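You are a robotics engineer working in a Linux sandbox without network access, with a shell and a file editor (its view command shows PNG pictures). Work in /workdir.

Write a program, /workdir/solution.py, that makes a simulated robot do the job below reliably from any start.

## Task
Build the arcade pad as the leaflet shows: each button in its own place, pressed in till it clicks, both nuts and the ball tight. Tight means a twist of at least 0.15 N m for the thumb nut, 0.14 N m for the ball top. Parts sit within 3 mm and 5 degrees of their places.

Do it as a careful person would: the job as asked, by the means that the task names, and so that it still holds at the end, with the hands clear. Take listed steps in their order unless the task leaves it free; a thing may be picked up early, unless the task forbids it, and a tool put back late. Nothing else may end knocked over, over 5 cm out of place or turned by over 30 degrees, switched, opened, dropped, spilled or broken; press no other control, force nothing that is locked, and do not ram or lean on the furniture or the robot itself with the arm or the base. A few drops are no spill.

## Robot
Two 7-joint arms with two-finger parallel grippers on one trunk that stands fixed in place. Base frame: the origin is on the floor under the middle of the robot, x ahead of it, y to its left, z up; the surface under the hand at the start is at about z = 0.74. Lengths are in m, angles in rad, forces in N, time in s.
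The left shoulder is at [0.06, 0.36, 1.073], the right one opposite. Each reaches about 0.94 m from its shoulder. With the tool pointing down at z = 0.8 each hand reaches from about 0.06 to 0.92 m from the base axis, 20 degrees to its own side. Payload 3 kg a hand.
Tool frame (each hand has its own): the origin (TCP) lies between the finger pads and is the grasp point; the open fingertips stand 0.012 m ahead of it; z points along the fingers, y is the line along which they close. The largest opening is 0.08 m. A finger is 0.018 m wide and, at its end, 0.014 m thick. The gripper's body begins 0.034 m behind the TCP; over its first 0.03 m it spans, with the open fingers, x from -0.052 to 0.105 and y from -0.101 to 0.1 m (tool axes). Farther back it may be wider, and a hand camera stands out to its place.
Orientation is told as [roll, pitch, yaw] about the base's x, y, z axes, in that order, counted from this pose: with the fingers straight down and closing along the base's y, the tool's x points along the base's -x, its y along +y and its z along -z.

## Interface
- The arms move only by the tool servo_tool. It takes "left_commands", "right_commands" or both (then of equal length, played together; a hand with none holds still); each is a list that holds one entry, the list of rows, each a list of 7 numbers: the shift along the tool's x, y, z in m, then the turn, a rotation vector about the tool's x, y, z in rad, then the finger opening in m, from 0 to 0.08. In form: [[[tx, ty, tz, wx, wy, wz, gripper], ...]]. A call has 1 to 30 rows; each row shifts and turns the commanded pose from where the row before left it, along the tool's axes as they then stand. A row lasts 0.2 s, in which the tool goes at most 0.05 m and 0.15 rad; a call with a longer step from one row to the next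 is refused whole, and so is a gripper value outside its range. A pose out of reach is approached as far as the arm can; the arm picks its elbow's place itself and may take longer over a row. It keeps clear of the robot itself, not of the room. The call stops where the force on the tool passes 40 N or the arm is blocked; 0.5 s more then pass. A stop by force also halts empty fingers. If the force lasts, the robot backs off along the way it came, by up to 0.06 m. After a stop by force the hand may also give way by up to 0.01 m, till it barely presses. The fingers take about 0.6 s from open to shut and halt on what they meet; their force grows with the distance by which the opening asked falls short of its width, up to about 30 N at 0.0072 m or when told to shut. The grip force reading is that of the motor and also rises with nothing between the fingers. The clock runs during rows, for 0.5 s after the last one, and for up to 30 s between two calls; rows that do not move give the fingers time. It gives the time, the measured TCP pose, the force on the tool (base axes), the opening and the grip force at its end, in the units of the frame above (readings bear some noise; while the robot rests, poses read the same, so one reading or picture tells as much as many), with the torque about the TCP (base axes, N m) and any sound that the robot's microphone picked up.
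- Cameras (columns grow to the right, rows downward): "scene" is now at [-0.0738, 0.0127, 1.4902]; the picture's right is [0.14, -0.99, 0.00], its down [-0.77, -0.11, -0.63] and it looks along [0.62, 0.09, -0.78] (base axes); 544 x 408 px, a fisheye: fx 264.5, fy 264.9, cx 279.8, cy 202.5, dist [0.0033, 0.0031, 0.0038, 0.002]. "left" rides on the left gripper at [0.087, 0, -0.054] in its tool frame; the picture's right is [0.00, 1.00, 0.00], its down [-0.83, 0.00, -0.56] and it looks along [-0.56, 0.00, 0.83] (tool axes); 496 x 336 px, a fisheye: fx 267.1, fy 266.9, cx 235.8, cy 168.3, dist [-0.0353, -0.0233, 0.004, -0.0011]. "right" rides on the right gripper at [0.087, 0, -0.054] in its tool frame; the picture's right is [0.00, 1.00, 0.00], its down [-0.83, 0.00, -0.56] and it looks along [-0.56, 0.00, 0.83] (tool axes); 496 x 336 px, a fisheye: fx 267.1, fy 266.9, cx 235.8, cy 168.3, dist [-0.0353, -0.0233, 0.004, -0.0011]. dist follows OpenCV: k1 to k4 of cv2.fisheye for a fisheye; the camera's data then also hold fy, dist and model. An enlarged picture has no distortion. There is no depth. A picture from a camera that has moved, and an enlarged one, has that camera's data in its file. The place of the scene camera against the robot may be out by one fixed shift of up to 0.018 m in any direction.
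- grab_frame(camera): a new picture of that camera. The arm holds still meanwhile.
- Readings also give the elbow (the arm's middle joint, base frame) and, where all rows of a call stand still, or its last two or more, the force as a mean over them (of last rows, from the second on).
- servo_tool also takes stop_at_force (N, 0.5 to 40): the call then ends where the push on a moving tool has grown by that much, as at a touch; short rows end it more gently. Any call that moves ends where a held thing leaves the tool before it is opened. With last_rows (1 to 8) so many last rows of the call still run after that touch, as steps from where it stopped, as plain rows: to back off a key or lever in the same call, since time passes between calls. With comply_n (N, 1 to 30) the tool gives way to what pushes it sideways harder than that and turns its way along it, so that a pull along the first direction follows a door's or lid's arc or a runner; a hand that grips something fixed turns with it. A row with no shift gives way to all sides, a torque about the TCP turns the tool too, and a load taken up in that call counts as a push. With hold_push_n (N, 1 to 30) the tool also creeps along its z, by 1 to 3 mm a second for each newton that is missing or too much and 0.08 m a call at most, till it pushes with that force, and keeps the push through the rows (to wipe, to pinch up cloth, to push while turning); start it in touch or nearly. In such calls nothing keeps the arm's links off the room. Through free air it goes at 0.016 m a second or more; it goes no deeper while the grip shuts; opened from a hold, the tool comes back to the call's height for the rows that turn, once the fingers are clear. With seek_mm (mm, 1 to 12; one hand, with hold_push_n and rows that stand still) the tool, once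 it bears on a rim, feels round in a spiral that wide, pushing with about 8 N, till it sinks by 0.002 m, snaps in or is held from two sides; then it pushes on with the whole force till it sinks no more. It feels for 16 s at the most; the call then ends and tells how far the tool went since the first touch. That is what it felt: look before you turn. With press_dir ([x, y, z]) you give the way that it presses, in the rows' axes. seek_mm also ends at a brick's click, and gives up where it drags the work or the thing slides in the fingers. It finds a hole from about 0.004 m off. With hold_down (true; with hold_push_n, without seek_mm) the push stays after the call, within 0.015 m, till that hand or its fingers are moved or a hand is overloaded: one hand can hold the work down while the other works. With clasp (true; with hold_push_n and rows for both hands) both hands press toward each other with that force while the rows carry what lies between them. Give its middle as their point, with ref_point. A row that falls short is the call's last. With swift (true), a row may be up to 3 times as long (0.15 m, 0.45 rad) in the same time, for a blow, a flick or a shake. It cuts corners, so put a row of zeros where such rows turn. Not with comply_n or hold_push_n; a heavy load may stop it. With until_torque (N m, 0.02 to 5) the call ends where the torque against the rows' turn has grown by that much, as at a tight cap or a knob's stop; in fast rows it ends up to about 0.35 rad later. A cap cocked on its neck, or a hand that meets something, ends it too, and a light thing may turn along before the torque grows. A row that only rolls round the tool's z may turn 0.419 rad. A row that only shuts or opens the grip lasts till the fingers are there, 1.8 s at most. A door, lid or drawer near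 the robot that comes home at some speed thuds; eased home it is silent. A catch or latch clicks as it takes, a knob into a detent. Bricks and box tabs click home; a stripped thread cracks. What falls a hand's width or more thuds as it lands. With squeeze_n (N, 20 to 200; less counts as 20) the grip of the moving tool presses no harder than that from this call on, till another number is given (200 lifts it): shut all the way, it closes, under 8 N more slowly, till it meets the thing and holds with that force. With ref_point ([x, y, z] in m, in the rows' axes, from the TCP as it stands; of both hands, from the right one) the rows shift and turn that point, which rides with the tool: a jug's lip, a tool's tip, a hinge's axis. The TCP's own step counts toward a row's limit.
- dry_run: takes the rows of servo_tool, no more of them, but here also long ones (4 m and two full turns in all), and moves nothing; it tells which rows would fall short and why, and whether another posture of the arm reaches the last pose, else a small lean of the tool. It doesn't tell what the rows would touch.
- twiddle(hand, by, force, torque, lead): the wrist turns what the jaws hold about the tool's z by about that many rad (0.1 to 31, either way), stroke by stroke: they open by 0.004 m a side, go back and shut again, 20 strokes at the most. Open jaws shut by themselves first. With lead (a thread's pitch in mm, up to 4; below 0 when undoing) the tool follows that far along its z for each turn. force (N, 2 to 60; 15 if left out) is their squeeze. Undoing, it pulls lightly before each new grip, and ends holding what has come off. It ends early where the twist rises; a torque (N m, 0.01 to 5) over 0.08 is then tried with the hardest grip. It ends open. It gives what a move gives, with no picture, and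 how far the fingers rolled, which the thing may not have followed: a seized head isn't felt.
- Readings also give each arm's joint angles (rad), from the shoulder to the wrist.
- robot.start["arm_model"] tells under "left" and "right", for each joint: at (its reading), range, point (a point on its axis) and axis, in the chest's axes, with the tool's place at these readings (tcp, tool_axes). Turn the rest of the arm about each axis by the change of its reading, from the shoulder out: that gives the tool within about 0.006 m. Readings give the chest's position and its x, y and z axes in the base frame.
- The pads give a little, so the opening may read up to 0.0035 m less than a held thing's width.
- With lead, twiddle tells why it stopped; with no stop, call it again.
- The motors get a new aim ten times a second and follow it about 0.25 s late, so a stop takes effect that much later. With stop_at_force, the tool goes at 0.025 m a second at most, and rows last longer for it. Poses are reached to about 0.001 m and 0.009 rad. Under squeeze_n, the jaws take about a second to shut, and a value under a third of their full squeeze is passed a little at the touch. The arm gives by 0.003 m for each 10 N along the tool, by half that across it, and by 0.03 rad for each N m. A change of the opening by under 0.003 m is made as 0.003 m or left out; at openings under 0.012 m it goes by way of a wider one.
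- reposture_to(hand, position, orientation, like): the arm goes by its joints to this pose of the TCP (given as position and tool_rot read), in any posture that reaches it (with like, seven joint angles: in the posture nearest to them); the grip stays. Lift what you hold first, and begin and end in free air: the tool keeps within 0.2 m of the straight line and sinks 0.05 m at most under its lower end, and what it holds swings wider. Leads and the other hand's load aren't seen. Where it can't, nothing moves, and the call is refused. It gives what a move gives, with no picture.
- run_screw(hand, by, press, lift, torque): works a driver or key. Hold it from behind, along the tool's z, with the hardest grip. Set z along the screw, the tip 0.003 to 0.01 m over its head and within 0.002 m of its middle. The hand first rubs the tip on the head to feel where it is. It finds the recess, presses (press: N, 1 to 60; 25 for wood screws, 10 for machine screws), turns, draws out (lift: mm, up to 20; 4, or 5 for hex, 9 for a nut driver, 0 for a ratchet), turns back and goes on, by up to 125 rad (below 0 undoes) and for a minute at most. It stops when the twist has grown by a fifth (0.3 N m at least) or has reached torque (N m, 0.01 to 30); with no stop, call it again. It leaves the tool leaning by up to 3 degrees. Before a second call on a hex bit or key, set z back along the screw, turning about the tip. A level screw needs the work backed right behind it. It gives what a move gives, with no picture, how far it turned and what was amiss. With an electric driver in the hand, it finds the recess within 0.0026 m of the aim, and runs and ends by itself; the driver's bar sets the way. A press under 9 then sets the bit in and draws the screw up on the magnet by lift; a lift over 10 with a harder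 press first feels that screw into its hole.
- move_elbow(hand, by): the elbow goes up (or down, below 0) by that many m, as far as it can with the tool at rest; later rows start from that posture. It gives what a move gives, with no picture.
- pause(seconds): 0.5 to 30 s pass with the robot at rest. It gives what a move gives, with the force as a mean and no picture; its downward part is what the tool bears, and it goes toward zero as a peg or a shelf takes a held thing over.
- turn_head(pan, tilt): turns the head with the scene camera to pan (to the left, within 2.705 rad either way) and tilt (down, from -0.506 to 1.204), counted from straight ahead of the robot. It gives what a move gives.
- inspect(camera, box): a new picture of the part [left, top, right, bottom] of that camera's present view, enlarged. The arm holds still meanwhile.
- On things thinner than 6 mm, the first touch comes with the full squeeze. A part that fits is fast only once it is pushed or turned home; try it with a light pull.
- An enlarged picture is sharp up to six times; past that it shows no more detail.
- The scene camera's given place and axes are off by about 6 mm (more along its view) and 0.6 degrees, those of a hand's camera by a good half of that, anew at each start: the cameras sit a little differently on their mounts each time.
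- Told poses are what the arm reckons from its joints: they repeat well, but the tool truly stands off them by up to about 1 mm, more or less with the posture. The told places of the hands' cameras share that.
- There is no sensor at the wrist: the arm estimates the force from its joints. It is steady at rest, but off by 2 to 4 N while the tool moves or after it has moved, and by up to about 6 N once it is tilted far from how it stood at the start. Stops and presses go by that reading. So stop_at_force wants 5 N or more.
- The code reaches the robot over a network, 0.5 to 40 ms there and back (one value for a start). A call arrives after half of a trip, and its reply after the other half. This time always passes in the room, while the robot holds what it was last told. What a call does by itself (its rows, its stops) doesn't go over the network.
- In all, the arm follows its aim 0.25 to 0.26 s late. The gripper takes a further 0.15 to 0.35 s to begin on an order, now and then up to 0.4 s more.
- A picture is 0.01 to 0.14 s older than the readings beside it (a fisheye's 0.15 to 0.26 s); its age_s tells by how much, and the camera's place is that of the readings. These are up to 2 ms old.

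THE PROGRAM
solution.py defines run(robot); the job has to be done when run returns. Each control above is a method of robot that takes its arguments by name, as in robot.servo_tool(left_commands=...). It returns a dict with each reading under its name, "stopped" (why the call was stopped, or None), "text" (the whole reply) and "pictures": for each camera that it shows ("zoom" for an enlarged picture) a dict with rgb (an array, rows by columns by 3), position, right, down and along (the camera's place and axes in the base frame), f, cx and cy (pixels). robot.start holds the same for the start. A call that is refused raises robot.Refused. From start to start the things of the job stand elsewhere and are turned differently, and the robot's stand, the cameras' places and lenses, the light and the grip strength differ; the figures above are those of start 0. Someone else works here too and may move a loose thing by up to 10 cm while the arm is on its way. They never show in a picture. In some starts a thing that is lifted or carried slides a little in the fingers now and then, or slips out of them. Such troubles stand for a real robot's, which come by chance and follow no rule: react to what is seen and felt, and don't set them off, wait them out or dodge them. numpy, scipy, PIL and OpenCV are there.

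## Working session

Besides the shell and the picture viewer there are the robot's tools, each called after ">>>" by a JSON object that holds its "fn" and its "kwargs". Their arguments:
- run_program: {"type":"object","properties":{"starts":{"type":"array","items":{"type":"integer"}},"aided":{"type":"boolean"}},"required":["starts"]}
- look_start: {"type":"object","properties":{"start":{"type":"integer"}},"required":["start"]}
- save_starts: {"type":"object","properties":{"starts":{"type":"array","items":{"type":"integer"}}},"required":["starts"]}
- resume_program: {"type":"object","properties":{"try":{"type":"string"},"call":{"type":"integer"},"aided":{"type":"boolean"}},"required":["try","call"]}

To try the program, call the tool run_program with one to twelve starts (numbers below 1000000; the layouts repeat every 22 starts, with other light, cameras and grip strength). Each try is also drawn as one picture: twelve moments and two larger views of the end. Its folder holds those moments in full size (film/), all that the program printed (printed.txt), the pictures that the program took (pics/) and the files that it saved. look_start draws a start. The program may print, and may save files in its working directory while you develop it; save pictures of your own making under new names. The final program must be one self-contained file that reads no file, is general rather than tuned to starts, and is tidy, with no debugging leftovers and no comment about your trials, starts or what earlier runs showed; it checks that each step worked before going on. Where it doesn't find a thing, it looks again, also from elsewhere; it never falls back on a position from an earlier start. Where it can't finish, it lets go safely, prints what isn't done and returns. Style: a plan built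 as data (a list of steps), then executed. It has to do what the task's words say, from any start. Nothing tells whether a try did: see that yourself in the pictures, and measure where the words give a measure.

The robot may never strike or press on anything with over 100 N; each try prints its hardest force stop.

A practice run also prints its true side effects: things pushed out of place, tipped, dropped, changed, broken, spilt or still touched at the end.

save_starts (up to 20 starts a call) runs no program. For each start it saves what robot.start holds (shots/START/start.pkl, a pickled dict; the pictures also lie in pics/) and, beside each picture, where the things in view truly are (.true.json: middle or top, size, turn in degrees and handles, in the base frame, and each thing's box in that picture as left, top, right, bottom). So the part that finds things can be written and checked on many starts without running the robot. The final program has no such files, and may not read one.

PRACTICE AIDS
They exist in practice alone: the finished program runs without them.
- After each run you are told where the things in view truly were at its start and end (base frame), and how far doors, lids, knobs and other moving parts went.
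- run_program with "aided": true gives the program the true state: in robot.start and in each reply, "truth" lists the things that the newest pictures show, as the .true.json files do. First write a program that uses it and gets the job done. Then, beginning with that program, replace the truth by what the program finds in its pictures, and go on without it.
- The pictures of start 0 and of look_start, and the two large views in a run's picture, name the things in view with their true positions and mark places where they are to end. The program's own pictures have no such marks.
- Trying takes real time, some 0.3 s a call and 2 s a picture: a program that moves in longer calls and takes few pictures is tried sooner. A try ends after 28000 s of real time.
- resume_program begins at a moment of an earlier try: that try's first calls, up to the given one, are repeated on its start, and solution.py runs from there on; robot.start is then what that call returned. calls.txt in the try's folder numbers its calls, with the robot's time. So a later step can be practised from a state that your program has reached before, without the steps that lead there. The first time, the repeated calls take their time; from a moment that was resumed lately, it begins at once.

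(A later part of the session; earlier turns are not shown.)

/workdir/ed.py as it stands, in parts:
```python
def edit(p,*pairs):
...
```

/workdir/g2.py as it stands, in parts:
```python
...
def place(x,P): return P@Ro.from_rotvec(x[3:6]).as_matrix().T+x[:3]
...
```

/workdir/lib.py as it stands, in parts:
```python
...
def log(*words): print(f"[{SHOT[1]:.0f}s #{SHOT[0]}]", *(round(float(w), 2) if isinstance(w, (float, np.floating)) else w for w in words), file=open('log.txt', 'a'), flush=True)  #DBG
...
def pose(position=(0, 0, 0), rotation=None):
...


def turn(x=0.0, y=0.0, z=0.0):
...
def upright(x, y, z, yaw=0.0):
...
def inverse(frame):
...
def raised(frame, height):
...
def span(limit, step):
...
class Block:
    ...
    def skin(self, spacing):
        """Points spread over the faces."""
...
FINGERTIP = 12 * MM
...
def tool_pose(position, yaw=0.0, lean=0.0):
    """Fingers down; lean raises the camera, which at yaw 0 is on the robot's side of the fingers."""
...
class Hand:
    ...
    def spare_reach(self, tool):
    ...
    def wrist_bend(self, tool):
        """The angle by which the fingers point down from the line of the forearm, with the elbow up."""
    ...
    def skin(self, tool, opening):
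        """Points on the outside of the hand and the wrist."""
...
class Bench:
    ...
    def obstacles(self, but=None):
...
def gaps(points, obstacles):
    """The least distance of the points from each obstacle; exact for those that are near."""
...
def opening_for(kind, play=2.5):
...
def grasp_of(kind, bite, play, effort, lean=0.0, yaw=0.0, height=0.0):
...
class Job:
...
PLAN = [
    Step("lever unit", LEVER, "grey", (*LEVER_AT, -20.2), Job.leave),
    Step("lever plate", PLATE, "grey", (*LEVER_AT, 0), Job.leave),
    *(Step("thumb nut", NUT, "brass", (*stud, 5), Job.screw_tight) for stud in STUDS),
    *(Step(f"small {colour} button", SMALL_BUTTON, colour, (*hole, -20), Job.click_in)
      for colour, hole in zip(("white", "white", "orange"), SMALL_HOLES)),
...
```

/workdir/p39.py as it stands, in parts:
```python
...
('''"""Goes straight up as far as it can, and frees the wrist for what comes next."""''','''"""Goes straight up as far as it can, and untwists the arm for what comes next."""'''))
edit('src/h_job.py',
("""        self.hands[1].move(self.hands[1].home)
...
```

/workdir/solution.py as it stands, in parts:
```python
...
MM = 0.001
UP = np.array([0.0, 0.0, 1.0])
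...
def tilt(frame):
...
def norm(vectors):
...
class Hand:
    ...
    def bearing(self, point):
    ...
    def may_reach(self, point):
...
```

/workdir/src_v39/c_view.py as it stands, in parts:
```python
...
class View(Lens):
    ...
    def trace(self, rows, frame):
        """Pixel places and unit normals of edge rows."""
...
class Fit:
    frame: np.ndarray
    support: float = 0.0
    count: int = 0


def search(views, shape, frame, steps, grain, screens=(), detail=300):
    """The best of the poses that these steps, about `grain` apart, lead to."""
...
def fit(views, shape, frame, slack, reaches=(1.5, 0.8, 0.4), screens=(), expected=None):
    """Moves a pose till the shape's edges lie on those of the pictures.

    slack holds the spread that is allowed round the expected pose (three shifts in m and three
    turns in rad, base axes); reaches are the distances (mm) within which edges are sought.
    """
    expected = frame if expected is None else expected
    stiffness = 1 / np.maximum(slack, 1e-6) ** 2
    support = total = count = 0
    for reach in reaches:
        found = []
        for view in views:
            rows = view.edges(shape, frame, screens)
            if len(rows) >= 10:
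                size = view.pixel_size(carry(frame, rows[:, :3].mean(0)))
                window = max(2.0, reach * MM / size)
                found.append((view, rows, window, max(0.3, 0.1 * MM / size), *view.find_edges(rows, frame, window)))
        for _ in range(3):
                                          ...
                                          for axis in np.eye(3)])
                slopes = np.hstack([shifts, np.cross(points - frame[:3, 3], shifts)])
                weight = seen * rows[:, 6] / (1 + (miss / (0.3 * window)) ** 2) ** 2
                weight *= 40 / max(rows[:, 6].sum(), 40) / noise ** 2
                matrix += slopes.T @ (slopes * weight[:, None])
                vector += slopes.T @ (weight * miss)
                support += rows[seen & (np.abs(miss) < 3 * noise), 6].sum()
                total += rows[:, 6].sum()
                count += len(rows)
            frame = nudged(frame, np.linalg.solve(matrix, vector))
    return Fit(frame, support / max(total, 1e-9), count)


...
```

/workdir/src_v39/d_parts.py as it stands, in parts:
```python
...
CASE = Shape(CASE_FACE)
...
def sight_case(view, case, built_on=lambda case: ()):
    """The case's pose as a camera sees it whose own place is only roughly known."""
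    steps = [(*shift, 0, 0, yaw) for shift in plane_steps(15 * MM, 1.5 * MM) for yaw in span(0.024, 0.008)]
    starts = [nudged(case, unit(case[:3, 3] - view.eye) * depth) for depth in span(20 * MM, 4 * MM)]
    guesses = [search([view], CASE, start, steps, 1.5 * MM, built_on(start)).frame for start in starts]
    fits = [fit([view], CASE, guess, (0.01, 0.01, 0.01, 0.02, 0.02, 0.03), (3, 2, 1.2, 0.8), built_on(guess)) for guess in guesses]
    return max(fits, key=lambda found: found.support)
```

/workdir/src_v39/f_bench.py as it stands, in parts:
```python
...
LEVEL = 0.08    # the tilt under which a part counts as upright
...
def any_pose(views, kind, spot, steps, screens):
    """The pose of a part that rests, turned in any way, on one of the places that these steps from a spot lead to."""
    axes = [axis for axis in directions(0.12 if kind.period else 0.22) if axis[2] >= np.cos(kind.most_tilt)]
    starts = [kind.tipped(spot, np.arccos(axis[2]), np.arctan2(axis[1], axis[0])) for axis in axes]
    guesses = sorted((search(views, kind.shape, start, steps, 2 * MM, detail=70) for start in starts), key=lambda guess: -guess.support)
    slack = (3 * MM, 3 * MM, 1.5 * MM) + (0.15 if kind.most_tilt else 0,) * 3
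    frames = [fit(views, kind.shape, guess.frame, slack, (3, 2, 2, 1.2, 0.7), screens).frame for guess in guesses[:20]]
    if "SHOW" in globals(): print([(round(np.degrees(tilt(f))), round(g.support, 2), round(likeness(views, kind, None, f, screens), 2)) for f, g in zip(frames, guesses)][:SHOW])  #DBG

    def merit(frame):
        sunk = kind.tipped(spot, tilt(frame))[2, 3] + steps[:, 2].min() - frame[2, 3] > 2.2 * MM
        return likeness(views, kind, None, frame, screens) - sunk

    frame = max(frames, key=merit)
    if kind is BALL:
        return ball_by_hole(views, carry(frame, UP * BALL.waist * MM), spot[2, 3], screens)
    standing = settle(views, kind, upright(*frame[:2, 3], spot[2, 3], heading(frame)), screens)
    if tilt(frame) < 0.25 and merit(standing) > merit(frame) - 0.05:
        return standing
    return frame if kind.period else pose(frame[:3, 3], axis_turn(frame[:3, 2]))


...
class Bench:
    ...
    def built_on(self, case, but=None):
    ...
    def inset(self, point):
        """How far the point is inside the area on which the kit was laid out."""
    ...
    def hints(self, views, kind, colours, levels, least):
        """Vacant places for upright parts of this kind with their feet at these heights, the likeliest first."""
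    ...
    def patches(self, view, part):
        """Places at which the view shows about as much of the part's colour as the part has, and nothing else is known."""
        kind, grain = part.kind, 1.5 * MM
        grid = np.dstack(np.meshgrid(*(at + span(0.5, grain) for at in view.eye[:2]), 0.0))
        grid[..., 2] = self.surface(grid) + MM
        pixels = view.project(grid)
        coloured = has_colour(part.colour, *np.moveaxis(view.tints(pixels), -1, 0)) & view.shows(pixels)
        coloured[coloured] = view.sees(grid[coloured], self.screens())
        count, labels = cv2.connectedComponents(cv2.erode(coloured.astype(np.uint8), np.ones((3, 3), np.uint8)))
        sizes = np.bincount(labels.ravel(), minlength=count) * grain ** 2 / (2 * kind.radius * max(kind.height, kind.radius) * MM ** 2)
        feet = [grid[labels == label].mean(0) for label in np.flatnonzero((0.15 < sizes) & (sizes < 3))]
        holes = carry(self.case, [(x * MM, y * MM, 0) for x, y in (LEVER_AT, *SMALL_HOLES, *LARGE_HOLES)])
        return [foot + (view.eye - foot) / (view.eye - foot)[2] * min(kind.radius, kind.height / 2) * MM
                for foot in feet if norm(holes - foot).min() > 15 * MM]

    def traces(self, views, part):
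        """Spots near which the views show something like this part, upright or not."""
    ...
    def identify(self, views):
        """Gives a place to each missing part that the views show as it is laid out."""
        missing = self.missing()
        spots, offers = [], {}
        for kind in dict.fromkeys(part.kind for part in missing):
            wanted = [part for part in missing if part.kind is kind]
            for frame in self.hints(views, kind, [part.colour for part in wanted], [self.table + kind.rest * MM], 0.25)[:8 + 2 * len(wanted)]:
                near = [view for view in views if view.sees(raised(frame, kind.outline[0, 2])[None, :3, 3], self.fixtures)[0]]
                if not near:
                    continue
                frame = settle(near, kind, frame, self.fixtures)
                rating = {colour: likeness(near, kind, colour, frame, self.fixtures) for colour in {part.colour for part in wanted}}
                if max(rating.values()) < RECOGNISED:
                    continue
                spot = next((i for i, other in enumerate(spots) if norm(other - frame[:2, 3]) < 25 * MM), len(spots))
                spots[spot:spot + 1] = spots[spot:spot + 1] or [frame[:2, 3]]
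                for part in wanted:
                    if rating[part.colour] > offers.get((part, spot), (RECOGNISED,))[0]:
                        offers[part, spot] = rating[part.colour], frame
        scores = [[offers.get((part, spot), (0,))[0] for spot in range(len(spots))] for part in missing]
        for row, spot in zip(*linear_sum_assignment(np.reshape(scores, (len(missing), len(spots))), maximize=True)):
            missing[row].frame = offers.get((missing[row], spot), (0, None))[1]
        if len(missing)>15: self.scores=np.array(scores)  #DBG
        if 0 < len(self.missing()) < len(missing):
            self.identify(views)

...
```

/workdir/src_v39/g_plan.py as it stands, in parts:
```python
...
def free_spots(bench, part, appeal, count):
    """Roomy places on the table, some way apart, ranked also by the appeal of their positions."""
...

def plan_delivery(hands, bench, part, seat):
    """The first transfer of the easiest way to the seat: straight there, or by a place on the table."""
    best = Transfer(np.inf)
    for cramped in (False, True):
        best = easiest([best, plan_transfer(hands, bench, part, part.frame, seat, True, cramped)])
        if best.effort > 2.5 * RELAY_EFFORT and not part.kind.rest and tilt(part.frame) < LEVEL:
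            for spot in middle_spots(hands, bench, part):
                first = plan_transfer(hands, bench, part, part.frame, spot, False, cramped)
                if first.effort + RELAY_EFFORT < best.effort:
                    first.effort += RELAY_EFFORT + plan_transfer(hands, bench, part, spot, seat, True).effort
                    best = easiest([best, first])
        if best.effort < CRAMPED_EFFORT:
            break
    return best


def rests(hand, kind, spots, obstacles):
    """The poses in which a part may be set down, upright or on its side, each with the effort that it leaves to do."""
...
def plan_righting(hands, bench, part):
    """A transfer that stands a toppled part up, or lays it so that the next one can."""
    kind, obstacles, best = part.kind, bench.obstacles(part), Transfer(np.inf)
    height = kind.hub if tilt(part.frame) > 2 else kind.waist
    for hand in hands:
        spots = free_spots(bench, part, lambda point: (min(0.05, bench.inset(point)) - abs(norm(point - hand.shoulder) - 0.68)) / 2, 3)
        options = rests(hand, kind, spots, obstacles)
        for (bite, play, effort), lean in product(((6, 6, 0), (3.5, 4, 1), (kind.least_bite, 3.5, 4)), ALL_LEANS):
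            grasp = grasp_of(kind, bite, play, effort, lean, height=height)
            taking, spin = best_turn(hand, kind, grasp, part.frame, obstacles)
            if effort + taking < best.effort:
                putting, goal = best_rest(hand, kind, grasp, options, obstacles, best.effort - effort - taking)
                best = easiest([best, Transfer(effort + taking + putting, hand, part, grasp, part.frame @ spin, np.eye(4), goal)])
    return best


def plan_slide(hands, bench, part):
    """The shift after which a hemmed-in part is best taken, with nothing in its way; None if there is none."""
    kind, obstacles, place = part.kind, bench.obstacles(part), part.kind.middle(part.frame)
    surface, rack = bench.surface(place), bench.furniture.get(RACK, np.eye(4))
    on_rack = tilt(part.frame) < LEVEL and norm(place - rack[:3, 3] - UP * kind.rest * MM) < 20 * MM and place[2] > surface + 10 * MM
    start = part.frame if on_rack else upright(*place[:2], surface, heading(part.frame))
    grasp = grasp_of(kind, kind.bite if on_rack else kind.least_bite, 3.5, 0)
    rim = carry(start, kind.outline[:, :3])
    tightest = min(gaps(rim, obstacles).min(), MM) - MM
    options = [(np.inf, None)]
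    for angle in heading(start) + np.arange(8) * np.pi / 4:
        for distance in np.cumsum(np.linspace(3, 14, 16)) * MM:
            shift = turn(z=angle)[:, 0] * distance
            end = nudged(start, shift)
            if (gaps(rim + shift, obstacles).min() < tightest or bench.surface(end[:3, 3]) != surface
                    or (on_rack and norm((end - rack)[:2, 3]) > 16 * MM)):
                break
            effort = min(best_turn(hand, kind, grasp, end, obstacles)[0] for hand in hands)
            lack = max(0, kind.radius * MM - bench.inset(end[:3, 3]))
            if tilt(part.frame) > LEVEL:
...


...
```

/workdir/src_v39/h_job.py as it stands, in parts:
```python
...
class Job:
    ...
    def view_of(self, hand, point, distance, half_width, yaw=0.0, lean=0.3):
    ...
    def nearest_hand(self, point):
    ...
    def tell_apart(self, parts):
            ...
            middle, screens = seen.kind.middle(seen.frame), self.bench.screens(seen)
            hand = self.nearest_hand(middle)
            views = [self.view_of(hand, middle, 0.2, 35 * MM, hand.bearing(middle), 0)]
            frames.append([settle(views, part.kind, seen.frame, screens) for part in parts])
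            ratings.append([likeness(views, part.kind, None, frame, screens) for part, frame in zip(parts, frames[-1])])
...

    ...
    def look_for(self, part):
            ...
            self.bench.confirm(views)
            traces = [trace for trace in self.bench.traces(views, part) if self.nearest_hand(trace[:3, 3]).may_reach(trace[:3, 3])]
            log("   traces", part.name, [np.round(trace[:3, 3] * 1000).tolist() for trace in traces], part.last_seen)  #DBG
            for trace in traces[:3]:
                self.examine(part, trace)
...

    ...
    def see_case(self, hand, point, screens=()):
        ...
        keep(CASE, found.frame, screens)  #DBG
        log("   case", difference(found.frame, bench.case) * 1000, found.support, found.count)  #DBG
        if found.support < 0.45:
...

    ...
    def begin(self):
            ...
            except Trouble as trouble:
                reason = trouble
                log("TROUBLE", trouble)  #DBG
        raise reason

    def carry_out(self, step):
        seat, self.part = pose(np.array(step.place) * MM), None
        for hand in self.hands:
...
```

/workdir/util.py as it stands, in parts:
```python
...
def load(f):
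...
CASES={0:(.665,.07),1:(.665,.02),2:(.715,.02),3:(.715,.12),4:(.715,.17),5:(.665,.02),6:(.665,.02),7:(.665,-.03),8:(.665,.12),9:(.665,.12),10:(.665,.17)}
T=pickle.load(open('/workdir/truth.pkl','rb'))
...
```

```bash
cd /workdir && cat > p40.py <<'E'
from ed import *
edit('src/c_view.py',
("    count: int = 0\n",""),
("    support = total = count = 0\n    for reach","    support = total = 0\n    for reach"),
("            support = total = count = 0\n","            support = total = 0\n"),
("                count += len(rows)\n",""),
("support / max(total, 1e-9), count)","support / max(total, 1e-9))"))
s=open('src/h_job.py').read().replace(", found.count)",")"); open('src/h_job.py','w').write(s)
edit('src/d_parts.py',
("""    fits = [fit([view], CASE, guess, (0.01, 0.01, 0.01, 0.02, 0.02, 0.03), (3, 2, 1.2, 0.8), built_on(guess)) for guess in guesses]
""","""    slack = (0.01, 0.01, 0.01, 0.02, 0.02, 0.03)
    fits = [fit([view], CASE, guess, slack, (3, 2, 1.2, 0.8), built_on(guess)) for guess in guesses]
"""))
edit('src/f_bench.py',
("""    guesses = sorted((search(views, kind.shape, start, steps, 2 * MM, detail=70) for start in starts), key=lambda guess: -guess.support)
""","""    guesses = [search(views, kind.shape, start, steps, 2 * MM, detail=70) for start in starts]
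    guesses.sort(key=lambda guess: -guess.support)
"""),
("""        sizes = np.bincount(labels.ravel(), minlength=count) * grain ** 2 / (2 * kind.radius * max(kind.height, kind.radius) * MM ** 2)
""","""        section = 2 * kind.radius * max(kind.height, kind.radius) * MM ** 2
        sizes = np.bincount(labels.ravel(), minlength=count) * grain ** 2 / section
"""),
("""            for frame in self.hints(views, kind, [part.colour for part in wanted], [self.table + kind.rest * MM], 0.25)[:8 + 2 * len(wanted)]:
""","""            colours = {part.colour for part in wanted}
            for frame in self.hints(views, kind, colours, [self.table + kind.rest * MM], 0.25)[:8 + 2 * len(wanted)]:
"""),
("for colour in {part.colour for part in wanted}}","for colour in colours}"))
edit('src/g_plan.py',
("""        spots = free_spots(bench, part, lambda point: (min(0.05, bench.inset(point)) - abs(norm(point - hand.shoulder) - 0.68)) / 2, 3)
        options = rests(hand, kind, spots, obstacles)
""","""        options = rests(hand, kind, handy_spots(hand, bench, part), obstacles)
"""),
("""def plan_delivery(""",'''def handy_spots(hand, bench, part):
    """Free places at a distance at which the hand can lean both ways."""
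    def appeal(point):
        return (min(0.05, bench.inset(point)) - abs(norm(point - hand.shoulder) - 0.68)) / 2

    return free_spots(bench, part, appeal, 3)


def plan_delivery('''),
("""    on_rack = tilt(part.frame) < LEVEL and norm(place - rack[:3, 3] - UP * kind.rest * MM) < 20 * MM and place[2] > surface + 10 * MM
""","""    on_rack = (tilt(part.frame) < LEVEL and place[2] > surface + 10 * MM
               and norm(place - rack[:3, 3] - UP * kind.rest * MM) < 20 * MM)
"""))
edit('src/h_job.py',
("""        hand = self.nearest_hand(middle)
        views = [self.view_of(hand, middle, 0.22, part.kind.frame_size + 30 * MM, hand.bearing(middle) + hand.handed * swing, lean)
""","""        hand, half_width = self.nearest_hand(middle), part.kind.frame_size + 30 * MM
        views = [self.view_of(hand, middle, 0.22, half_width, hand.bearing(middle) + hand.handed * swing, lean)
"""),
("""            traces = [trace for trace in self.bench.traces(views, part) if self.nearest_hand(trace[:3, 3]).may_reach(trace[:3, 3])]
""","""            traces = [trace for trace in self.bench.traces(views, part)
                      if any(hand.may_reach(trace[:3, 3]) for hand in self.hands)]
"""))
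E
PYTHONPATH=. python3 p40.py && sh final.sh && python3 lint.py && python3 -c "
import solution; print(len(solution.PLAN))" && tail -32 solution.py
```

```text
unused ['run']
edges {'eye'}
hides {'eye'}
edges {'eye'}
leave {'part'}
[]
blank3 []
18
                return self.travel(self.hand, self.hand.home)
            except Trouble as trouble:
                print("While withdrawing:", trouble)


# ---------------------------------------------------------------- the leaflet

PLAN = [
    Step("lever unit", LEVER, "grey", (*LEVER_AT, -20.2), Job.leave),
    Step("lever plate", PLATE, "grey", (*LEVER_AT, 0), Job.leave),
    *(Step("thumb nut", NUT, "brass", (*stud, 5), Job.screw_tight) for stud in STUDS),
    *(Step(f"small {colour} button", SMALL_BUTTON, colour, (*hole, -20), Job.click_in)
      for colour, hole in zip(("white", "white", "orange"), SMALL_HOLES)),
    *(Step(f"large {colour} button", LARGE_BUTTON, colour, (*hole, -20), Job.click_in)
      for colour, hole in zip(("red", "red", "yellow", "yellow", "green", "green", "blue", "blue"), LARGE_HOLES)),
    Step("shaft sleeve", SLEEVE, "red", (*LEVER_AT, 0), Job.leave),
    Step("dust washer", WASHER, "black", (*LEVER_AT, 5), Job.leave),
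    Step("ball top", BALL, "red", (*LEVER_AT, 40.3), Job.screw_tight),
]


def run(robot):
    job, done = Job(robot, PLAN), 0
    try:
        job.begin()
        for step in PLAN:
            job.carry_out(step)
            done += 1
        print("The arcade pad is built.")
    except Trouble as trouble:
        print(f"Stopped, as {trouble}. Not done:", ", ".join(step.name for step in PLAN[done:]))
    job.withdraw()
```

```bash
cd /workdir && cat > p41.py <<'E'
from ed import *
s=open('src/h_job.py').read()
s=s.replace('''                reason = trouble
                log("TROUBLE", trouble)  #DBG
        raise reason

    def carry_out''','''                reason = trouble
                print(f"Setback while looking round: {trouble}.")
                log("TROUBLE", trouble)  #DBG
        raise reason

    def carry_out''')
s=s.replace('''                reason = trouble
                log("TROUBLE", trouble)  #DBG
        raise reason

    def withdraw''','''                reason = trouble
                print(f"Setback with the {step.name}: {trouble}.")
                log("TROUBLE", trouble)  #DBG
        raise reason

    def withdraw''')
s=s.replace('print("While withdrawing:", trouble)','print(f"Setback while withdrawing: {trouble}.")')
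s=s.replace('''    except Trouble as trouble:
        print(f"Stopped, as {trouble}. Not done:"''','''    except Exception as trouble:
        print(f"Stopped: {trouble}. Not done:"''')
open('src/h_job.py','w').write(s)
E
PYTHONPATH=. python3 p41.py && sh final.sh && python3 lint.py >/dev/null && grep -n "print(" solution.py && cp -r src src_v40 && cp solution.py final_v40.py && md5sum solution.py
```

```text
1870:                print(f"Setback while looking round: {trouble}.")
1887:                print(f"Setback with the {step.name}: {trouble}.")
1897:                print(f"Setback while withdrawing: {trouble}.")
1923:        print("The arcade pad is built.")
1925:        print(f"Stopped: {trouble}. Not done:", ", ".join(step.name for step in PLAN[done:]))
518f6df99dceeaea738b742d4eb9c5a6  solution.py
```

>>> {"fn": "run_program", "kwargs": {"starts": [11,12,13,14,15]}}

```text
start 11: the program ran to its end; ended at 1700 s after 670 calls; force stops 0; side effects: none; picture: runs/040_start11/film.png
truly, at the start (base frame, m): lever unit middle [0.503, 0.158, 0.774], turned 149.0 degrees; lever plate middle [0.717, 0.344, 0.756], turned -106.0 degrees; shaft sleeve middle [0.558, 0.58, 0.759], turned 118.0 degrees; dust washer middle [0.732, 0.493, 0.761], turned -69.0 degrees; thumb nut middle [0.497, 0.398, 0.748], turned 160.0 degrees; thumb nut middle [0.559, 0.369, 0.748], turned -24.0 degrees; ball top middle [0.481, 0.475, 0.756], turned 11.0 degrees; large red pushbutton middle [0.856, -0.292, 0.755], turned 165.0 degrees; large red pushbutton middle [0.75, -0.11, 0.755], turned -10.0 degrees; large yellow pushbutton middle [0.489, -0.069, 0.755], turned 88.0 degrees; large yellow pushbutton middle [0.662, -0.149, 0.755], turned 111.0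 degrees; large green pushbutton middle [0.514, -0.21, 0.755], turned 175.0 degrees; large green pushbutton middle [0.462, 0.005, 0.755], turned -176.0 degrees; large blue pushbutton middle [0.679, -0.232, 0.755], turned 147.0 degrees; large blue pushbutton middle [0.853, -0.188, 0.755], turned -174.0 degrees; small white pushbutton middle [0.617, -0.342, 0.755], turned -5.0 degrees
truly, at the end (base frame, m): lever unit middle [0.663, 0.214, 0.806], turned -178.0 degrees; lever plate middle [0.663, 0.214, 0.794], turned -89.0 degrees; shaft sleeve middle [0.663, 0.214, 0.811], turned 120.0 degrees; dust washer middle [0.663, 0.214, 0.798], turned -94.0 degrees; thumb nut middle [0.616, 0.213, 0.805], turned 138.0 degrees; thumb nut middle [0.71, 0.214, 0.805], turned -26.0 degrees; ball top middle [0.663, 0.214, 0.848], turned -14.0 degrees; large red pushbutton middle [0.672, 0.114, 0.787], turned -168.0 degrees; large red pushbutton middle [0.63, 0.114, 0.787], turned -50.0 degrees; large yellow pushbutton middle [0.642, 0.074, 0.787], turned 136.0 degrees; large yellow pushbutton middle [0.684, 0.074, 0.787], turned 21.0 degrees; large green pushbutton middle [0.685, 0.034, 0.787], turned -175.0 degrees; large green pushbutton middle [0.643, 0.034, 0.787], turned -116.0 degrees; large blue pushbutton middle [0.637, -0.006, 0.787], turned -143.0 degrees; large blue pushbutton middle [0.679, -0.006, 0.787], turned -142.0 degrees; small white pushbutton middle [0.732, 0.075, 0.787], turned 27.0 degrees
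Setback with the large green button: the large green button has been moved.
Setback with the shaft sleeve: the left hand stopped in row 3 (left hand): the held thing left the tool; the commanded pose is now the measured one.
Setback with the shaft sleeve: the left hand stopped in row 4 (left hand): the held thing left the tool; the commanded pose is now the measured one.
The arcade pad is built.

start 12: the program ran to its end; ended at 1221 s after 436 calls; force stops 0; side effects: none; picture: runs/040_start12/film.png
truly, at the start (base frame, m): lever unit middle [0.551, -0.061, 0.774], turned -159.0 degrees; lever plate middle [0.782, 0.308, 0.756], turned -101.0 degrees; shaft sleeve middle [0.856, 0.188, 0.759], turned 104.0 degrees; dust washer middle [0.748, 0.43, 0.761], turned -96.0 degrees; thumb nut middle [0.866, 0.42, 0.748], turned 97.0 degrees; thumb nut middle [0.548, 0.411, 0.748], turned -139.0 degrees; ball top middle [0.634, 0.54, 0.756], turned 31.0 degrees; large red pushbutton middle [0.821, -0.358, 0.755], turned -140.0 degrees; large red pushbutton middle [0.494, -0.167, 0.755], turned 44.0 degrees; large yellow pushbutton middle [0.579, -0.293, 0.755], turned -121.0 degrees; large yellow pushbutton middle [0.864, -0.007, 0.755], turned 8.0 degrees; large green pushbutton middle [0.883, -0.265, 0.755], turned 23.0 degrees; large green pushbutton middle [0.809, -0.285, 0.755], turned 74.0 degrees; large blue pushbutton middle [0.657, -0.139, 0.755], turned -143.0 degrees; large blue pushbutton middle [0.852, -0.198, 0.755], turned 64.0 degrees; small white pushbutton middle [0.603, -0.14, 0.755], turned 94.0 degrees
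truly, at the end (base frame, m): lever unit middle [0.714, 0.164, 0.806], turned -179.0 degrees; lever plate middle [0.714, 0.165, 0.794], turned -90.0 degrees; shaft sleeve middle [0.564, -0.101, 0.759], turned 165.0 degrees; dust washer middle [0.748, 0.43, 0.761], turned -96.0 degrees; thumb nut middle [0.666, 0.164, 0.805], turned 72.0 degrees; thumb nut middle [0.76, 0.165, 0.805], turned -154.0 degrees; ball top middle [0.634, 0.54, 0.756], turned 31.0 degrees; large red pushbutton middle [0.722, 0.065, 0.787], turned -77.0 degrees; large red pushbutton middle [0.68, 0.064, 0.787], turned 38.0 degrees; large yellow pushbutton middle [0.693, 0.024, 0.787], turned -36.0 degrees; large yellow pushbutton middle [0.864, -0.007, 0.755], turned 8.0 degrees; large green pushbutton middle [0.883, -0.265, 0.755], turned 23.0 degrees; large green pushbutton middle [0.809, -0.285, 0.755], turned 74.0 degrees; large blue pushbutton middle [0.657, -0.139, 0.755], turned -143.0 degrees; large blue pushbutton middle [0.544, -0.021, 0.755], turned 87.0 degrees; small white pushbutton middle [0.783, 0.025, 0.787], turned 54.0 degrees
Setback with the large yellow button: no hand can bring the large yellow button to its place.
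Setback with the large yellow button: no hand can bring the large yellow button to its place.
Setback with the large yellow button: no hand can bring the large yellow button to its place.
Setback with the large yellow button: no hand can bring the large yellow button to its place.
Setback with the large yellow button: no hand can bring the large yellow button to its place.
Setback with the large yellow button: no hand can bring the large yellow button to its place.
Stopped: no hand can bring the large yellow button to its place. Not done: large yellow button, large green button, large green button, large blue button, large blue button, shaft sleeve, dust washer, ball top

start 13: the program ran to its end; ended at 1721 s after 648 calls; force stops 0; side effects: none; picture: runs/040_start13/film.png
truly, at the start (base frame, m): lever unit middle [0.667, 0.524, 0.774], turned -127.0 degrees; lever plate middle [0.83, 0.251, 0.756], turned -76.0 degrees; shaft sleeve middle [0.856, 0.029, 0.759], turned 144.0 degrees; dust washer middle [0.786, 0.407, 0.761], turned -118.0 degrees; thumb nut middle [0.6, 0.3, 0.748], turned -121.0 degrees; thumb nut middle [0.557, 0.083, 0.748], turned 22.0 degrees; ball top middle [0.609, 0.371, 0.756], turned -133.0 degrees; large red pushbutton middle [0.807, -0.401, 0.755], turned -102.0 degrees; large red pushbutton middle [0.53, 0.002, 0.755], turned -43.0 degrees; large yellow pushbutton middle [0.91, -0.275, 0.755], turned -110.0 degrees; large yellow pushbutton middle [0.588, -0.204, 0.755], turned 13.0 degrees; large green pushbutton middle [0.788, -0.207, 0.755], turned 58.0 degrees; large green pushbutton middle [0.561, -0.107, 0.755], turned 136.0 degrees; large blue pushbutton middle [0.669, -0.207, 0.755],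 turned -60.0 degrees; large blue pushbutton middle [0.894, -0.18, 0.755], turned -39.0 degrees; small white pushbutton middle [0.602, -0.298, 0.755], turned 171.0 degrees
truly, at the end (base frame, m): lever unit middle [0.713, 0.114, 0.806], turned -178.0 degrees; lever plate middle [0.714, 0.114, 0.794], turned -90.0 degrees; shaft sleeve middle [0.714, 0.114, 0.811], turned -22.0 degrees; dust washer middle [0.713, 0.115, 0.798], turned -142.0 degrees; thumb nut middle [0.76, 0.115, 0.805], turned -98.0 degrees; thumb nut middle [0.666, 0.114, 0.805], turned -9.0 degrees; ball top middle [0.713, 0.114, 0.848], turned -154.0 degrees; large red pushbutton middle [0.722, 0.015, 0.787], turned -72.0 degrees; large red pushbutton middle [0.68, 0.014, 0.787], turned -35.0 degrees; large yellow pushbutton middle [0.735, -0.025, 0.787], turned -179.0 degrees; large yellow pushbutton middle [0.693, -0.026, 0.787], turned 76.0 degrees; large green pushbutton middle [0.735, -0.065, 0.787], turned -76.0 degrees; large green pushbutton middle [0.693, -0.066, 0.787], turned -163.0 degrees; large blue pushbutton middle [0.687, -0.106, 0.787], turned -66.0 degrees; large blue pushbutton middle [0.729, -0.105, 0.787], turned -45.0 degrees; small white pushbutton middle [0.783, -0.025, 0.787], turned -168.0 degrees
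Setback with the large blue button: the large blue button has been moved.
The arcade pad is built.

start 14: the program ran to its end; ended at 1439 s after 574 calls; force stops 0; side effects: none; picture: runs/040_start14/film.png
truly, at the start (base frame, m): lever unit middle [0.521, 0.166, 0.774], turned 156.0 degrees; lever plate middle [0.653, 0.231, 0.756], turned -91.0 degrees; shaft sleeve middle [0.516, -0.028, 0.759], turned -79.0 degrees; dust washer middle [0.781, 0.338, 0.761], turned -77.0 degrees; thumb nut middle [0.524, 0.245, 0.748], turned 133.0 degrees; thumb nut middle [0.445, 0.165, 0.748], turned 25.0 degrees; ball top middle [0.587, 0.339, 0.756], turned -176.0 degrees; large red pushbutton middle [0.584, -0.39, 0.755], turned -43.0 degrees; large red pushbutton middle [0.632, -0.25, 0.755], turned -23.0 degrees; large yellow pushbutton middle [0.514, 0.051, 0.755], turned -162.0 degrees; large yellow pushbutton middle [0.508, -0.374, 0.755], turned 175.0 degrees; large green pushbutton middle [0.529, -0.26, 0.755], turned -93.0 degrees; large green pushbutton middle [0.644, -0.414, 0.755], turned 4.0 degrees; large blue pushbutton middle [0.666, -0.32, 0.755], turned -96.0 degrees; large blue pushbutton middle [0.858, -0.439, 0.755], turned -91.0 degrees; small white pushbutton middle [0.799, -0.229, 0.755], turned -23.0 degrees
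truly, at the end (base frame, m): lever unit middle [0.664, 0.066, 0.806], turned -178.0 degrees; lever plate middle [0.665, 0.065, 0.794], turned -90.0 degrees; shaft sleeve middle [0.664, 0.065, 0.811], turned -104.0 degrees; dust washer middle [0.664, 0.065, 0.798], turned -101.0 degrees; thumb nut middle [0.617, 0.065, 0.805], turned 98.0 degrees; thumb nut middle [0.711, 0.066, 0.805], turned 15.0 degrees; ball top middle [0.664, 0.066, 0.848], turned 165.0 degrees; large red pushbutton middle [0.63, -0.035, 0.787], turned -11.0 degrees; large red pushbutton middle [0.672, -0.035, 0.787], turned -67.0 degrees; large yellow pushbutton middle [0.685, -0.074, 0.787], turned 165.0 degrees; large yellow pushbutton middle [0.643, -0.075, 0.787], turned -99.0 degrees; large green pushbutton middle [0.643, -0.115, 0.787], turned -22.0 degrees; large green pushbutton middle [0.685, -0.114, 0.787], turned -31.0 degrees; large blue pushbutton middle [0.637, -0.155, 0.787], turned -21.0 degrees; large blue pushbutton middle [0.679, -0.154, 0.787], turned -57.0 degrees; small white pushbutton middle [0.733, -0.114, 0.787], turned 62.0 degrees
The arcade pad is built.

start 15: the program ran to its end; ended at 1079 s after 402 calls; force stops 0; side effects: none; picture: runs/040_start15/film.png
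truly, at the start (base frame, m): lever unit middle [0.534, 0.117, 0.774], turned 131.0 degrees; lever plate middle [0.689, 0.343, 0.756], turned -82.0 degrees; shaft sleeve middle [0.575, 0.395, 0.759], turned 9.0 degrees; dust washer middle [0.699, 0.512, 0.761], turned -97.0 degrees; thumb nut middle [0.572, 0.48, 0.748], turned 8.0 degrees; thumb nut middle [0.532, 0.286, 0.748], turned -145.0 degrees; ball top middle [0.628, 0.593, 0.756], turned -23.0 degrees; large red pushbutton middle [0.566, -0.262, 0.755], turned -172.0 degrees; large red pushbutton middle [0.778, -0.087, 0.755], turned 117.0 degrees; large yellow pushbutton middle [0.863, -0.025, 0.755], turned 100.0 degrees; large yellow pushbutton middle [0.807, -0.244, 0.755], turned 9.0 degrees; large green pushbutton middle [0.542, -0.159, 0.755], turned 57.0 degrees; large green pushbutton middle [0.546, -0.047, 0.755], turned -33.0 degrees; large blue pushbutton middle [0.873, -0.205, 0.755], turned 27.0 degrees; large blue pushbutton middle [0.685, -0.217, 0.755], turned -27.0 degrees; small white pushbutton middle [0.611, -0.172, 0.755], turned -25.0 degrees
truly, at the end (base frame, m): lever unit middle [0.713, 0.214, 0.806], turned -179.0 degrees; lever plate middle [0.713, 0.214, 0.794], turned -90.0 degrees; shaft sleeve middle [0.575, 0.395, 0.759], turned 9.0 degrees; dust washer middle [0.699, 0.512, 0.761], turned -97.0 degrees; thumb nut middle [0.759, 0.215, 0.805], turned -63.0 degrees; thumb nut middle [0.665, 0.214, 0.805], turned -167.0 degrees; ball top middle [0.628, 0.593, 0.756], turned -23.0 degrees; large red pushbutton middle [0.679, 0.114, 0.787], turned -143.0 degrees; large red pushbutton middle [0.721, 0.114, 0.787], turned 56.0 degrees; large yellow pushbutton middle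 [0.863, -0.025, 0.755], turned 100.0 degrees; large yellow pushbutton middle [0.692, 0.074, 0.787], turned 80.0 degrees; large green pushbutton middle [0.542, -0.159, 0.755], turned 57.0 degrees; large green pushbutton middle [0.546, -0.047, 0.755], turned -33.0 degrees; large blue pushbutton middle [0.551, 0.07, 0.755], turned 42.0 degrees; large blue pushbutton middle [0.685, -0.217, 0.755], turned -27.0 degrees; small white pushbutton middle [0.782, 0.075, 0.787], turned -5.0 degrees
Setback with the large yellow button: no hand can bring the large yellow button to its place.
Setback with the large yellow button: no hand can bring the large yellow button to its place.
Setback with the large yellow button: no hand can bring the large yellow button to its place.
Setback with the large yellow button: no hand can bring the large yellow button to its place.
Setback with the large yellow button: no hand can bring the large yellow button to its place.
Setback with the large yellow button: no hand can bring the large yellow button to its place.
Stopped: no hand can bring the large yellow button to its place. Not done: large yellow button, large green button, large green button, large blue button, large blue button, shaft sleeve, dust washer, ball top
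```

```bash
cd /workdir && cat > t41.py <<'E'
from util import *
import lib,sys
lib.log=lambda *a:0
class R: start=pickle.load(open('shots/0/start.pkl','rb'))
def world(cx,cy,nb):
    J=Job(R,PLAN); B=J.bench; B.case=upright(cx,cy,.791); B.area=np.array((.48,-.4)),np.array((.9,.55))
    for p,s in list(zip(B.parts,PLAN))[:nb]: p.seat=pose(np.array(s.place)*MM)
    return J
if __name__=='__main__':
  for (cx,cy),P in (((.714,.07),(.864,-.007)),((.714,.12),(.863,-.025))):
    for nb in (0,10):
        J=world(cx,cy,nb); B=J.bench; p=B.parts[10]; p.frame=upright(*P,B.table); O=B.obstacles(p)
        for h in J.hands:
          for bite,height in ((1.8,22),(2,26)):
            best=[]
            for lean in np.arange(-1.1,1.15,.025):
                g=grasp_of(p.kind,bite,3.5,0,lean,height=height)
                for yaw in np.arange(-np.pi,np.pi,np.pi/36):
                    tool=p.frame@upright(0,0,0,yaw)@inverse(g.hold)
                    sp=h.spare_reach(tool)
                    if sp>2*MM and abs(h.yaw(tool)-h.bearing(tool[:3,3])-h.mid_twist)<2.75:
                        best.append((round(gaps(h.skin(tool,g.opening),O).min()*1000,1),round(sp*1000,1),round(h.spare_reach(raised(tool,.06))*1000,1),round(lean,2),round(h.yaw(tool),2),round(h.wrist_bend(tool),2)))
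            print(P,nb,h.name,height,np.array(sorted(best)[-2:]).tolist())
E
python3 t41.py; python3 - <<'E'
import cv2,glob
F=sorted(glob.glob('/workdir/runs/040_start12/film/*')); print([f.split('/')[-1] for f in F])
E
```

```text
(0.864, -0.007) 0 right 22 [[-6.0, 3.7, 14.9, 0.5, 3.49, 0.54], [-6.0, 3.8, 15.0, 0.5, 3.58, 0.54]]
(0.864, -0.007) 0 right 26 [[-2.2, 4.4, 15.3, 0.5, 3.49, 0.53], [-2.2, 4.5, 15.5, 0.5, 3.58, 0.53]]
(0.864, -0.007) 0 left 22 [[-9.6, 2.9, 14.9, 0.55, -3.49, 0.49], [-9.6, 3.1, 15.1, 0.55, -3.58, 0.48]]
(0.864, -0.007) 0 left 26 [[-5.8, 3.7, 15.4, 0.55, -3.49, 0.48], [-5.8, 3.9, 15.6, 0.55, -3.58, 0.48]]
(0.864, -0.007) 10 right 22 [[-6.0, 3.0, 14.1, 0.5, 3.4, 0.55], [-6.0, 3.7, 14.9, 0.5, 3.49, 0.54]]
(0.864, -0.007) 10 right 26 [[-3.6, 3.8, 14.6, 0.5, 3.4, 0.55], [-3.3, 2.5, 13.2, 0.5, 3.32, 0.58]]
(0.864, -0.007) 10 left 22 [[-9.6, 2.8, 14.8, 0.55, -3.67, 0.49], [-9.6, 3.1, 15.1, 0.55, -3.58, 0.48]]
(0.864, -0.007) 10 left 26 [[-5.9, 2.7, 14.3, 0.55, -3.75, 0.5], [-5.8, 3.6, 15.3, 0.55, -3.67, 0.48]]
(0.863, -0.025) 0 right 22 [[1.5, 3.1, 13.2, -0.43, 0.44, 0.64], [2.1, 2.6, 12.7, -0.43, 0.52, 0.65]]
(0.863, -0.025) 0 right 26 [[5.9, 2.3, 12.0, -0.43, 0.61, 0.67], [5.9, 3.3, 13.0, -0.43, 0.52, 0.65]]
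(0.863, -0.025) 0 left 22 [[-15.2, 2.4, 15.6, 0.62, -3.67, 0.4], [-15.2, 2.5, 15.8, 0.62, -3.58, 0.39]]
(0.863, -0.025) 0 left 26 [[-11.3, 3.2, 16.1, 0.62, -3.67, 0.39], [-11.3, 3.4, 16.4, 0.62, -3.58, 0.39]]
(0.863, -0.025) 10 right 22 [[-1.4, 3.1, 13.2, -0.43, 0.44, 0.64], [-1.4, 3.1, 13.2, 0.42, 3.58, 0.64]]
(0.863, -0.025) 10 right 26 [[1.9, 3.8, 13.6, -0.43, 0.44, 0.64], [1.9, 3.8, 13.6, 0.42, 3.58, 0.64]]
(0.863, -0.025) 10 left 22 [[-15.2, 2.4, 15.6, 0.62, -3.67, 0.4], [-15.2, 2.5, 15.8, 0.62, -3.58, 0.39]]
(0.863, -0.025) 10 left 26 [[-11.3, 3.2, 16.1, 0.62, -3.67, 0.39], [-11.3, 3.4, 16.4, 0.62, -3.58, 0.39]]
['00_0s.png', '01_25s.png', '02_50s.png', '03_77s.png', '04_130s.png', '05_169s.png', '06_223s.png', '07_428s.png', '08_587s.png', '09_787s.png', '10_976s.png', '11_1221s.png']
```

View /workdir/runs/040_start12/film.png

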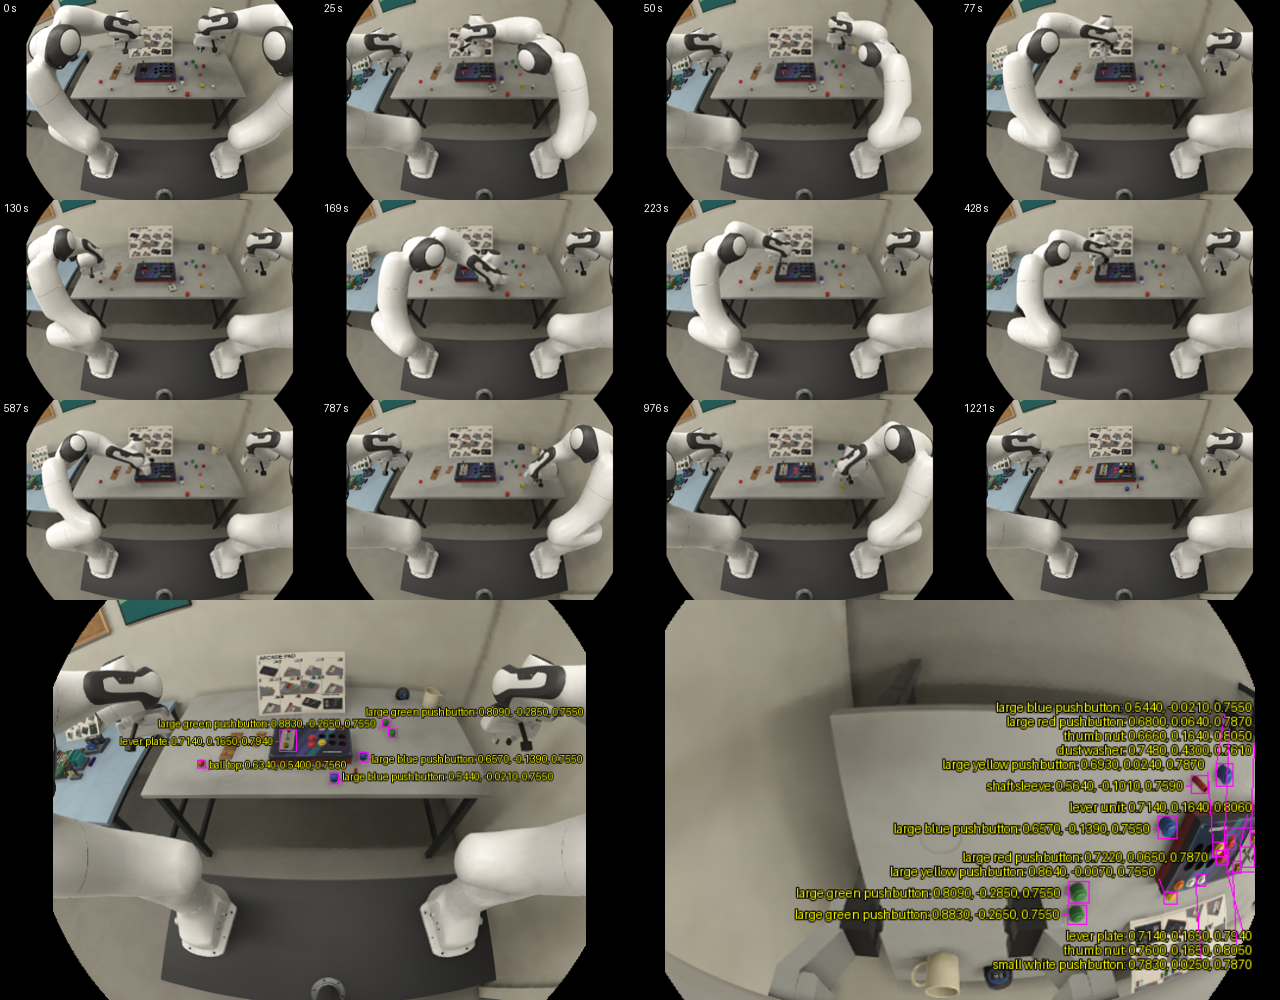

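```bash
cd /workdir && cat > t42.py <<'E'
from t41 import *
def best_for(J,p,P,roll,bite,height=0):
    B=J.bench; p.frame=upright(*P,B.table); O=B.obstacles(p); best=[(-99,)]
    for h in J.hands:
        if norm(np.array(P)-h.shoulder[:2])>.92: continue
        for r,lean,flip,dy in product({roll,-roll},np.arange(.15,.8,.05),(0,1),span(.7,.1)):
            tool=tool_pose(p.frame[:3,3]+UP*(height or p.kind.waist)*MM,flip*np.pi+dy,lean*(2*flip-1))
            tool=pose(tool[:3,3],turn(*turn(z=dy)[:,0]*r)@tool[:3,:3])@pose((0,0,bite*MM-FINGERTIP))
            sp=h.spare_reach(tool)
            if 2.5*MM<sp<25*MM and abs(h.yaw(tool)-h.bearing(tool[:3,3])-h.mid_twist)<2.5:
                best.append((round(float(gaps(h.skin(tool,opening_for(p.kind,3.5)),O).min()*1000),1),h.name[0],round(float(lean*(2*flip-1)),2),round(float(h.yaw(tool)),1)))
    return max(best)
if __name__=='__main__':
  J=world(.714,.07,15)
  for k,P in ((10,(.864,-.007)),(10,(.863,-.025)),(10,(.874,0)),(10,(.85,0)),(10,(.89,.05)),(4,(.864,0)),(2,(.86,.08)),(2,(.87,.15))):
    p=J.bench.parts[k]; p.seat=None
    print(p.name,P,[best_for(J,p,P,r,3) for r in (0,.1,.2,.3)]); p.frame=None
E
time python3 t42.py; python3 - <<'E'
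from util import *
for i in range(11):
    c=np.array(CASES[i]); r=[]
    for t in T[i]:
        P=np.array(t['centre'][:2]); d=min(norm(P-(.06,s*.36)) for s in (1,-1)); g=norm(np.maximum(abs(P-c)-(.095,.16),0))
        r.append((round(float(d),3),round(float(g),3),t['name'][:9]))
    print(i,max(r),min(r,key=lambda x:x[1]))
E
```

```text
large yellow button (0.864, -0.007) [(-7.0, 'r', 0.5, 3.5), (-7.2, 'r', 0.5, 3.5), (-9.2, 'r', 0.5, 3.4), (-8.9, 'r', 0.55, 3.6)]
large yellow button (0.863, -0.025) [(-3.5, 'r', 0.45, 3.6), (-3.6, 'r', 0.45, 3.6), (-5.4, 'r', 0.45, 3.5), (-4.7, 'r', 0.45, 3.5)]
large yellow button (0.874, 0) [(-15.3, 'r', 0.75, 3.1), (-12.5, 'r', 0.65, 3.2), (-12.3, 'r', 0.65, 3.3), (-9.4, 'r', 0.6, 3.3)]
large yellow button (0.85, 0) [(-7.5, 'r', 0.45, 3.6), (-6.2, 'r', 0.45, 3.6), (-7.5, 'r', 0.45, 3.6), (-8.4, 'r', 0.35, 3.2)]
large yellow button (0.89, 0.05) [(-2.3, 'l', 0.6, -3.3), (-0.7, 'l', 0.6, -3.2), (2.1, 'l', 0.55, -3.2), (0.6, 'l', 0.6, -3.4)]
small white button (0.864, 0) [(-10.6, 'r', 0.55, 3.6), (-9.9, 'r', 0.55, 3.6), (-10.4, 'r', 0.55, 3.5), (-9.7, 'r', 0.55, 3.5)]
thumb nut (0.86, 0.08) [(-4.8, 'l', 0.3, -3.2), (-5.0, 'l', 0.3, -3.5), (-7.0, 'l', 0.3, -3.4), (-6.4, 'l', 0.3, -3.4)]
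thumb nut (0.87, 0.15) [(-1.5, 'l', 0.25, -2.9), (-0.7, 'l', 0.2, -3.1), (0.3, 'l', 0.2, -3.2), (-2.3, 'l', 0.2, -3.1)]
0 (0.831, 0.066, 'large blu') (0.546, 0.049, 'large yel')
1 (0.88, 0.211, 'large gre') (0.771, 0.045, 'thumb nut')
2 (0.888, 0.123, 'large gre') (0.817, 0.041, 'large blu')
3 (0.881, 0.251, 'large yel') (0.783, 0.029, 'shaft sle')
4 (0.851, 0.059, 'large blu') (0.634, 0.038, 'large red')
5 (0.856, 0.082, 'large red') (0.538, 0.058, 'large yel')
6 (0.814, 0.235, 'large blu') (0.583, 0.043, 'large yel')
7 (0.852, 0.134, 'large yel') (0.685, 0.045, 'ball top')
8 (0.868, 0.173, 'large red') (0.725, 0.054, 'small whi')
9 (0.803, 0.047, 'large yel') (0.803, 0.047, 'large yel')
10 (0.782, 0.05, 'large yel') (0.782, 0.05, 'large yel')
real	1m54.062s
user	1m43.731s
sys	0m10.108s
```

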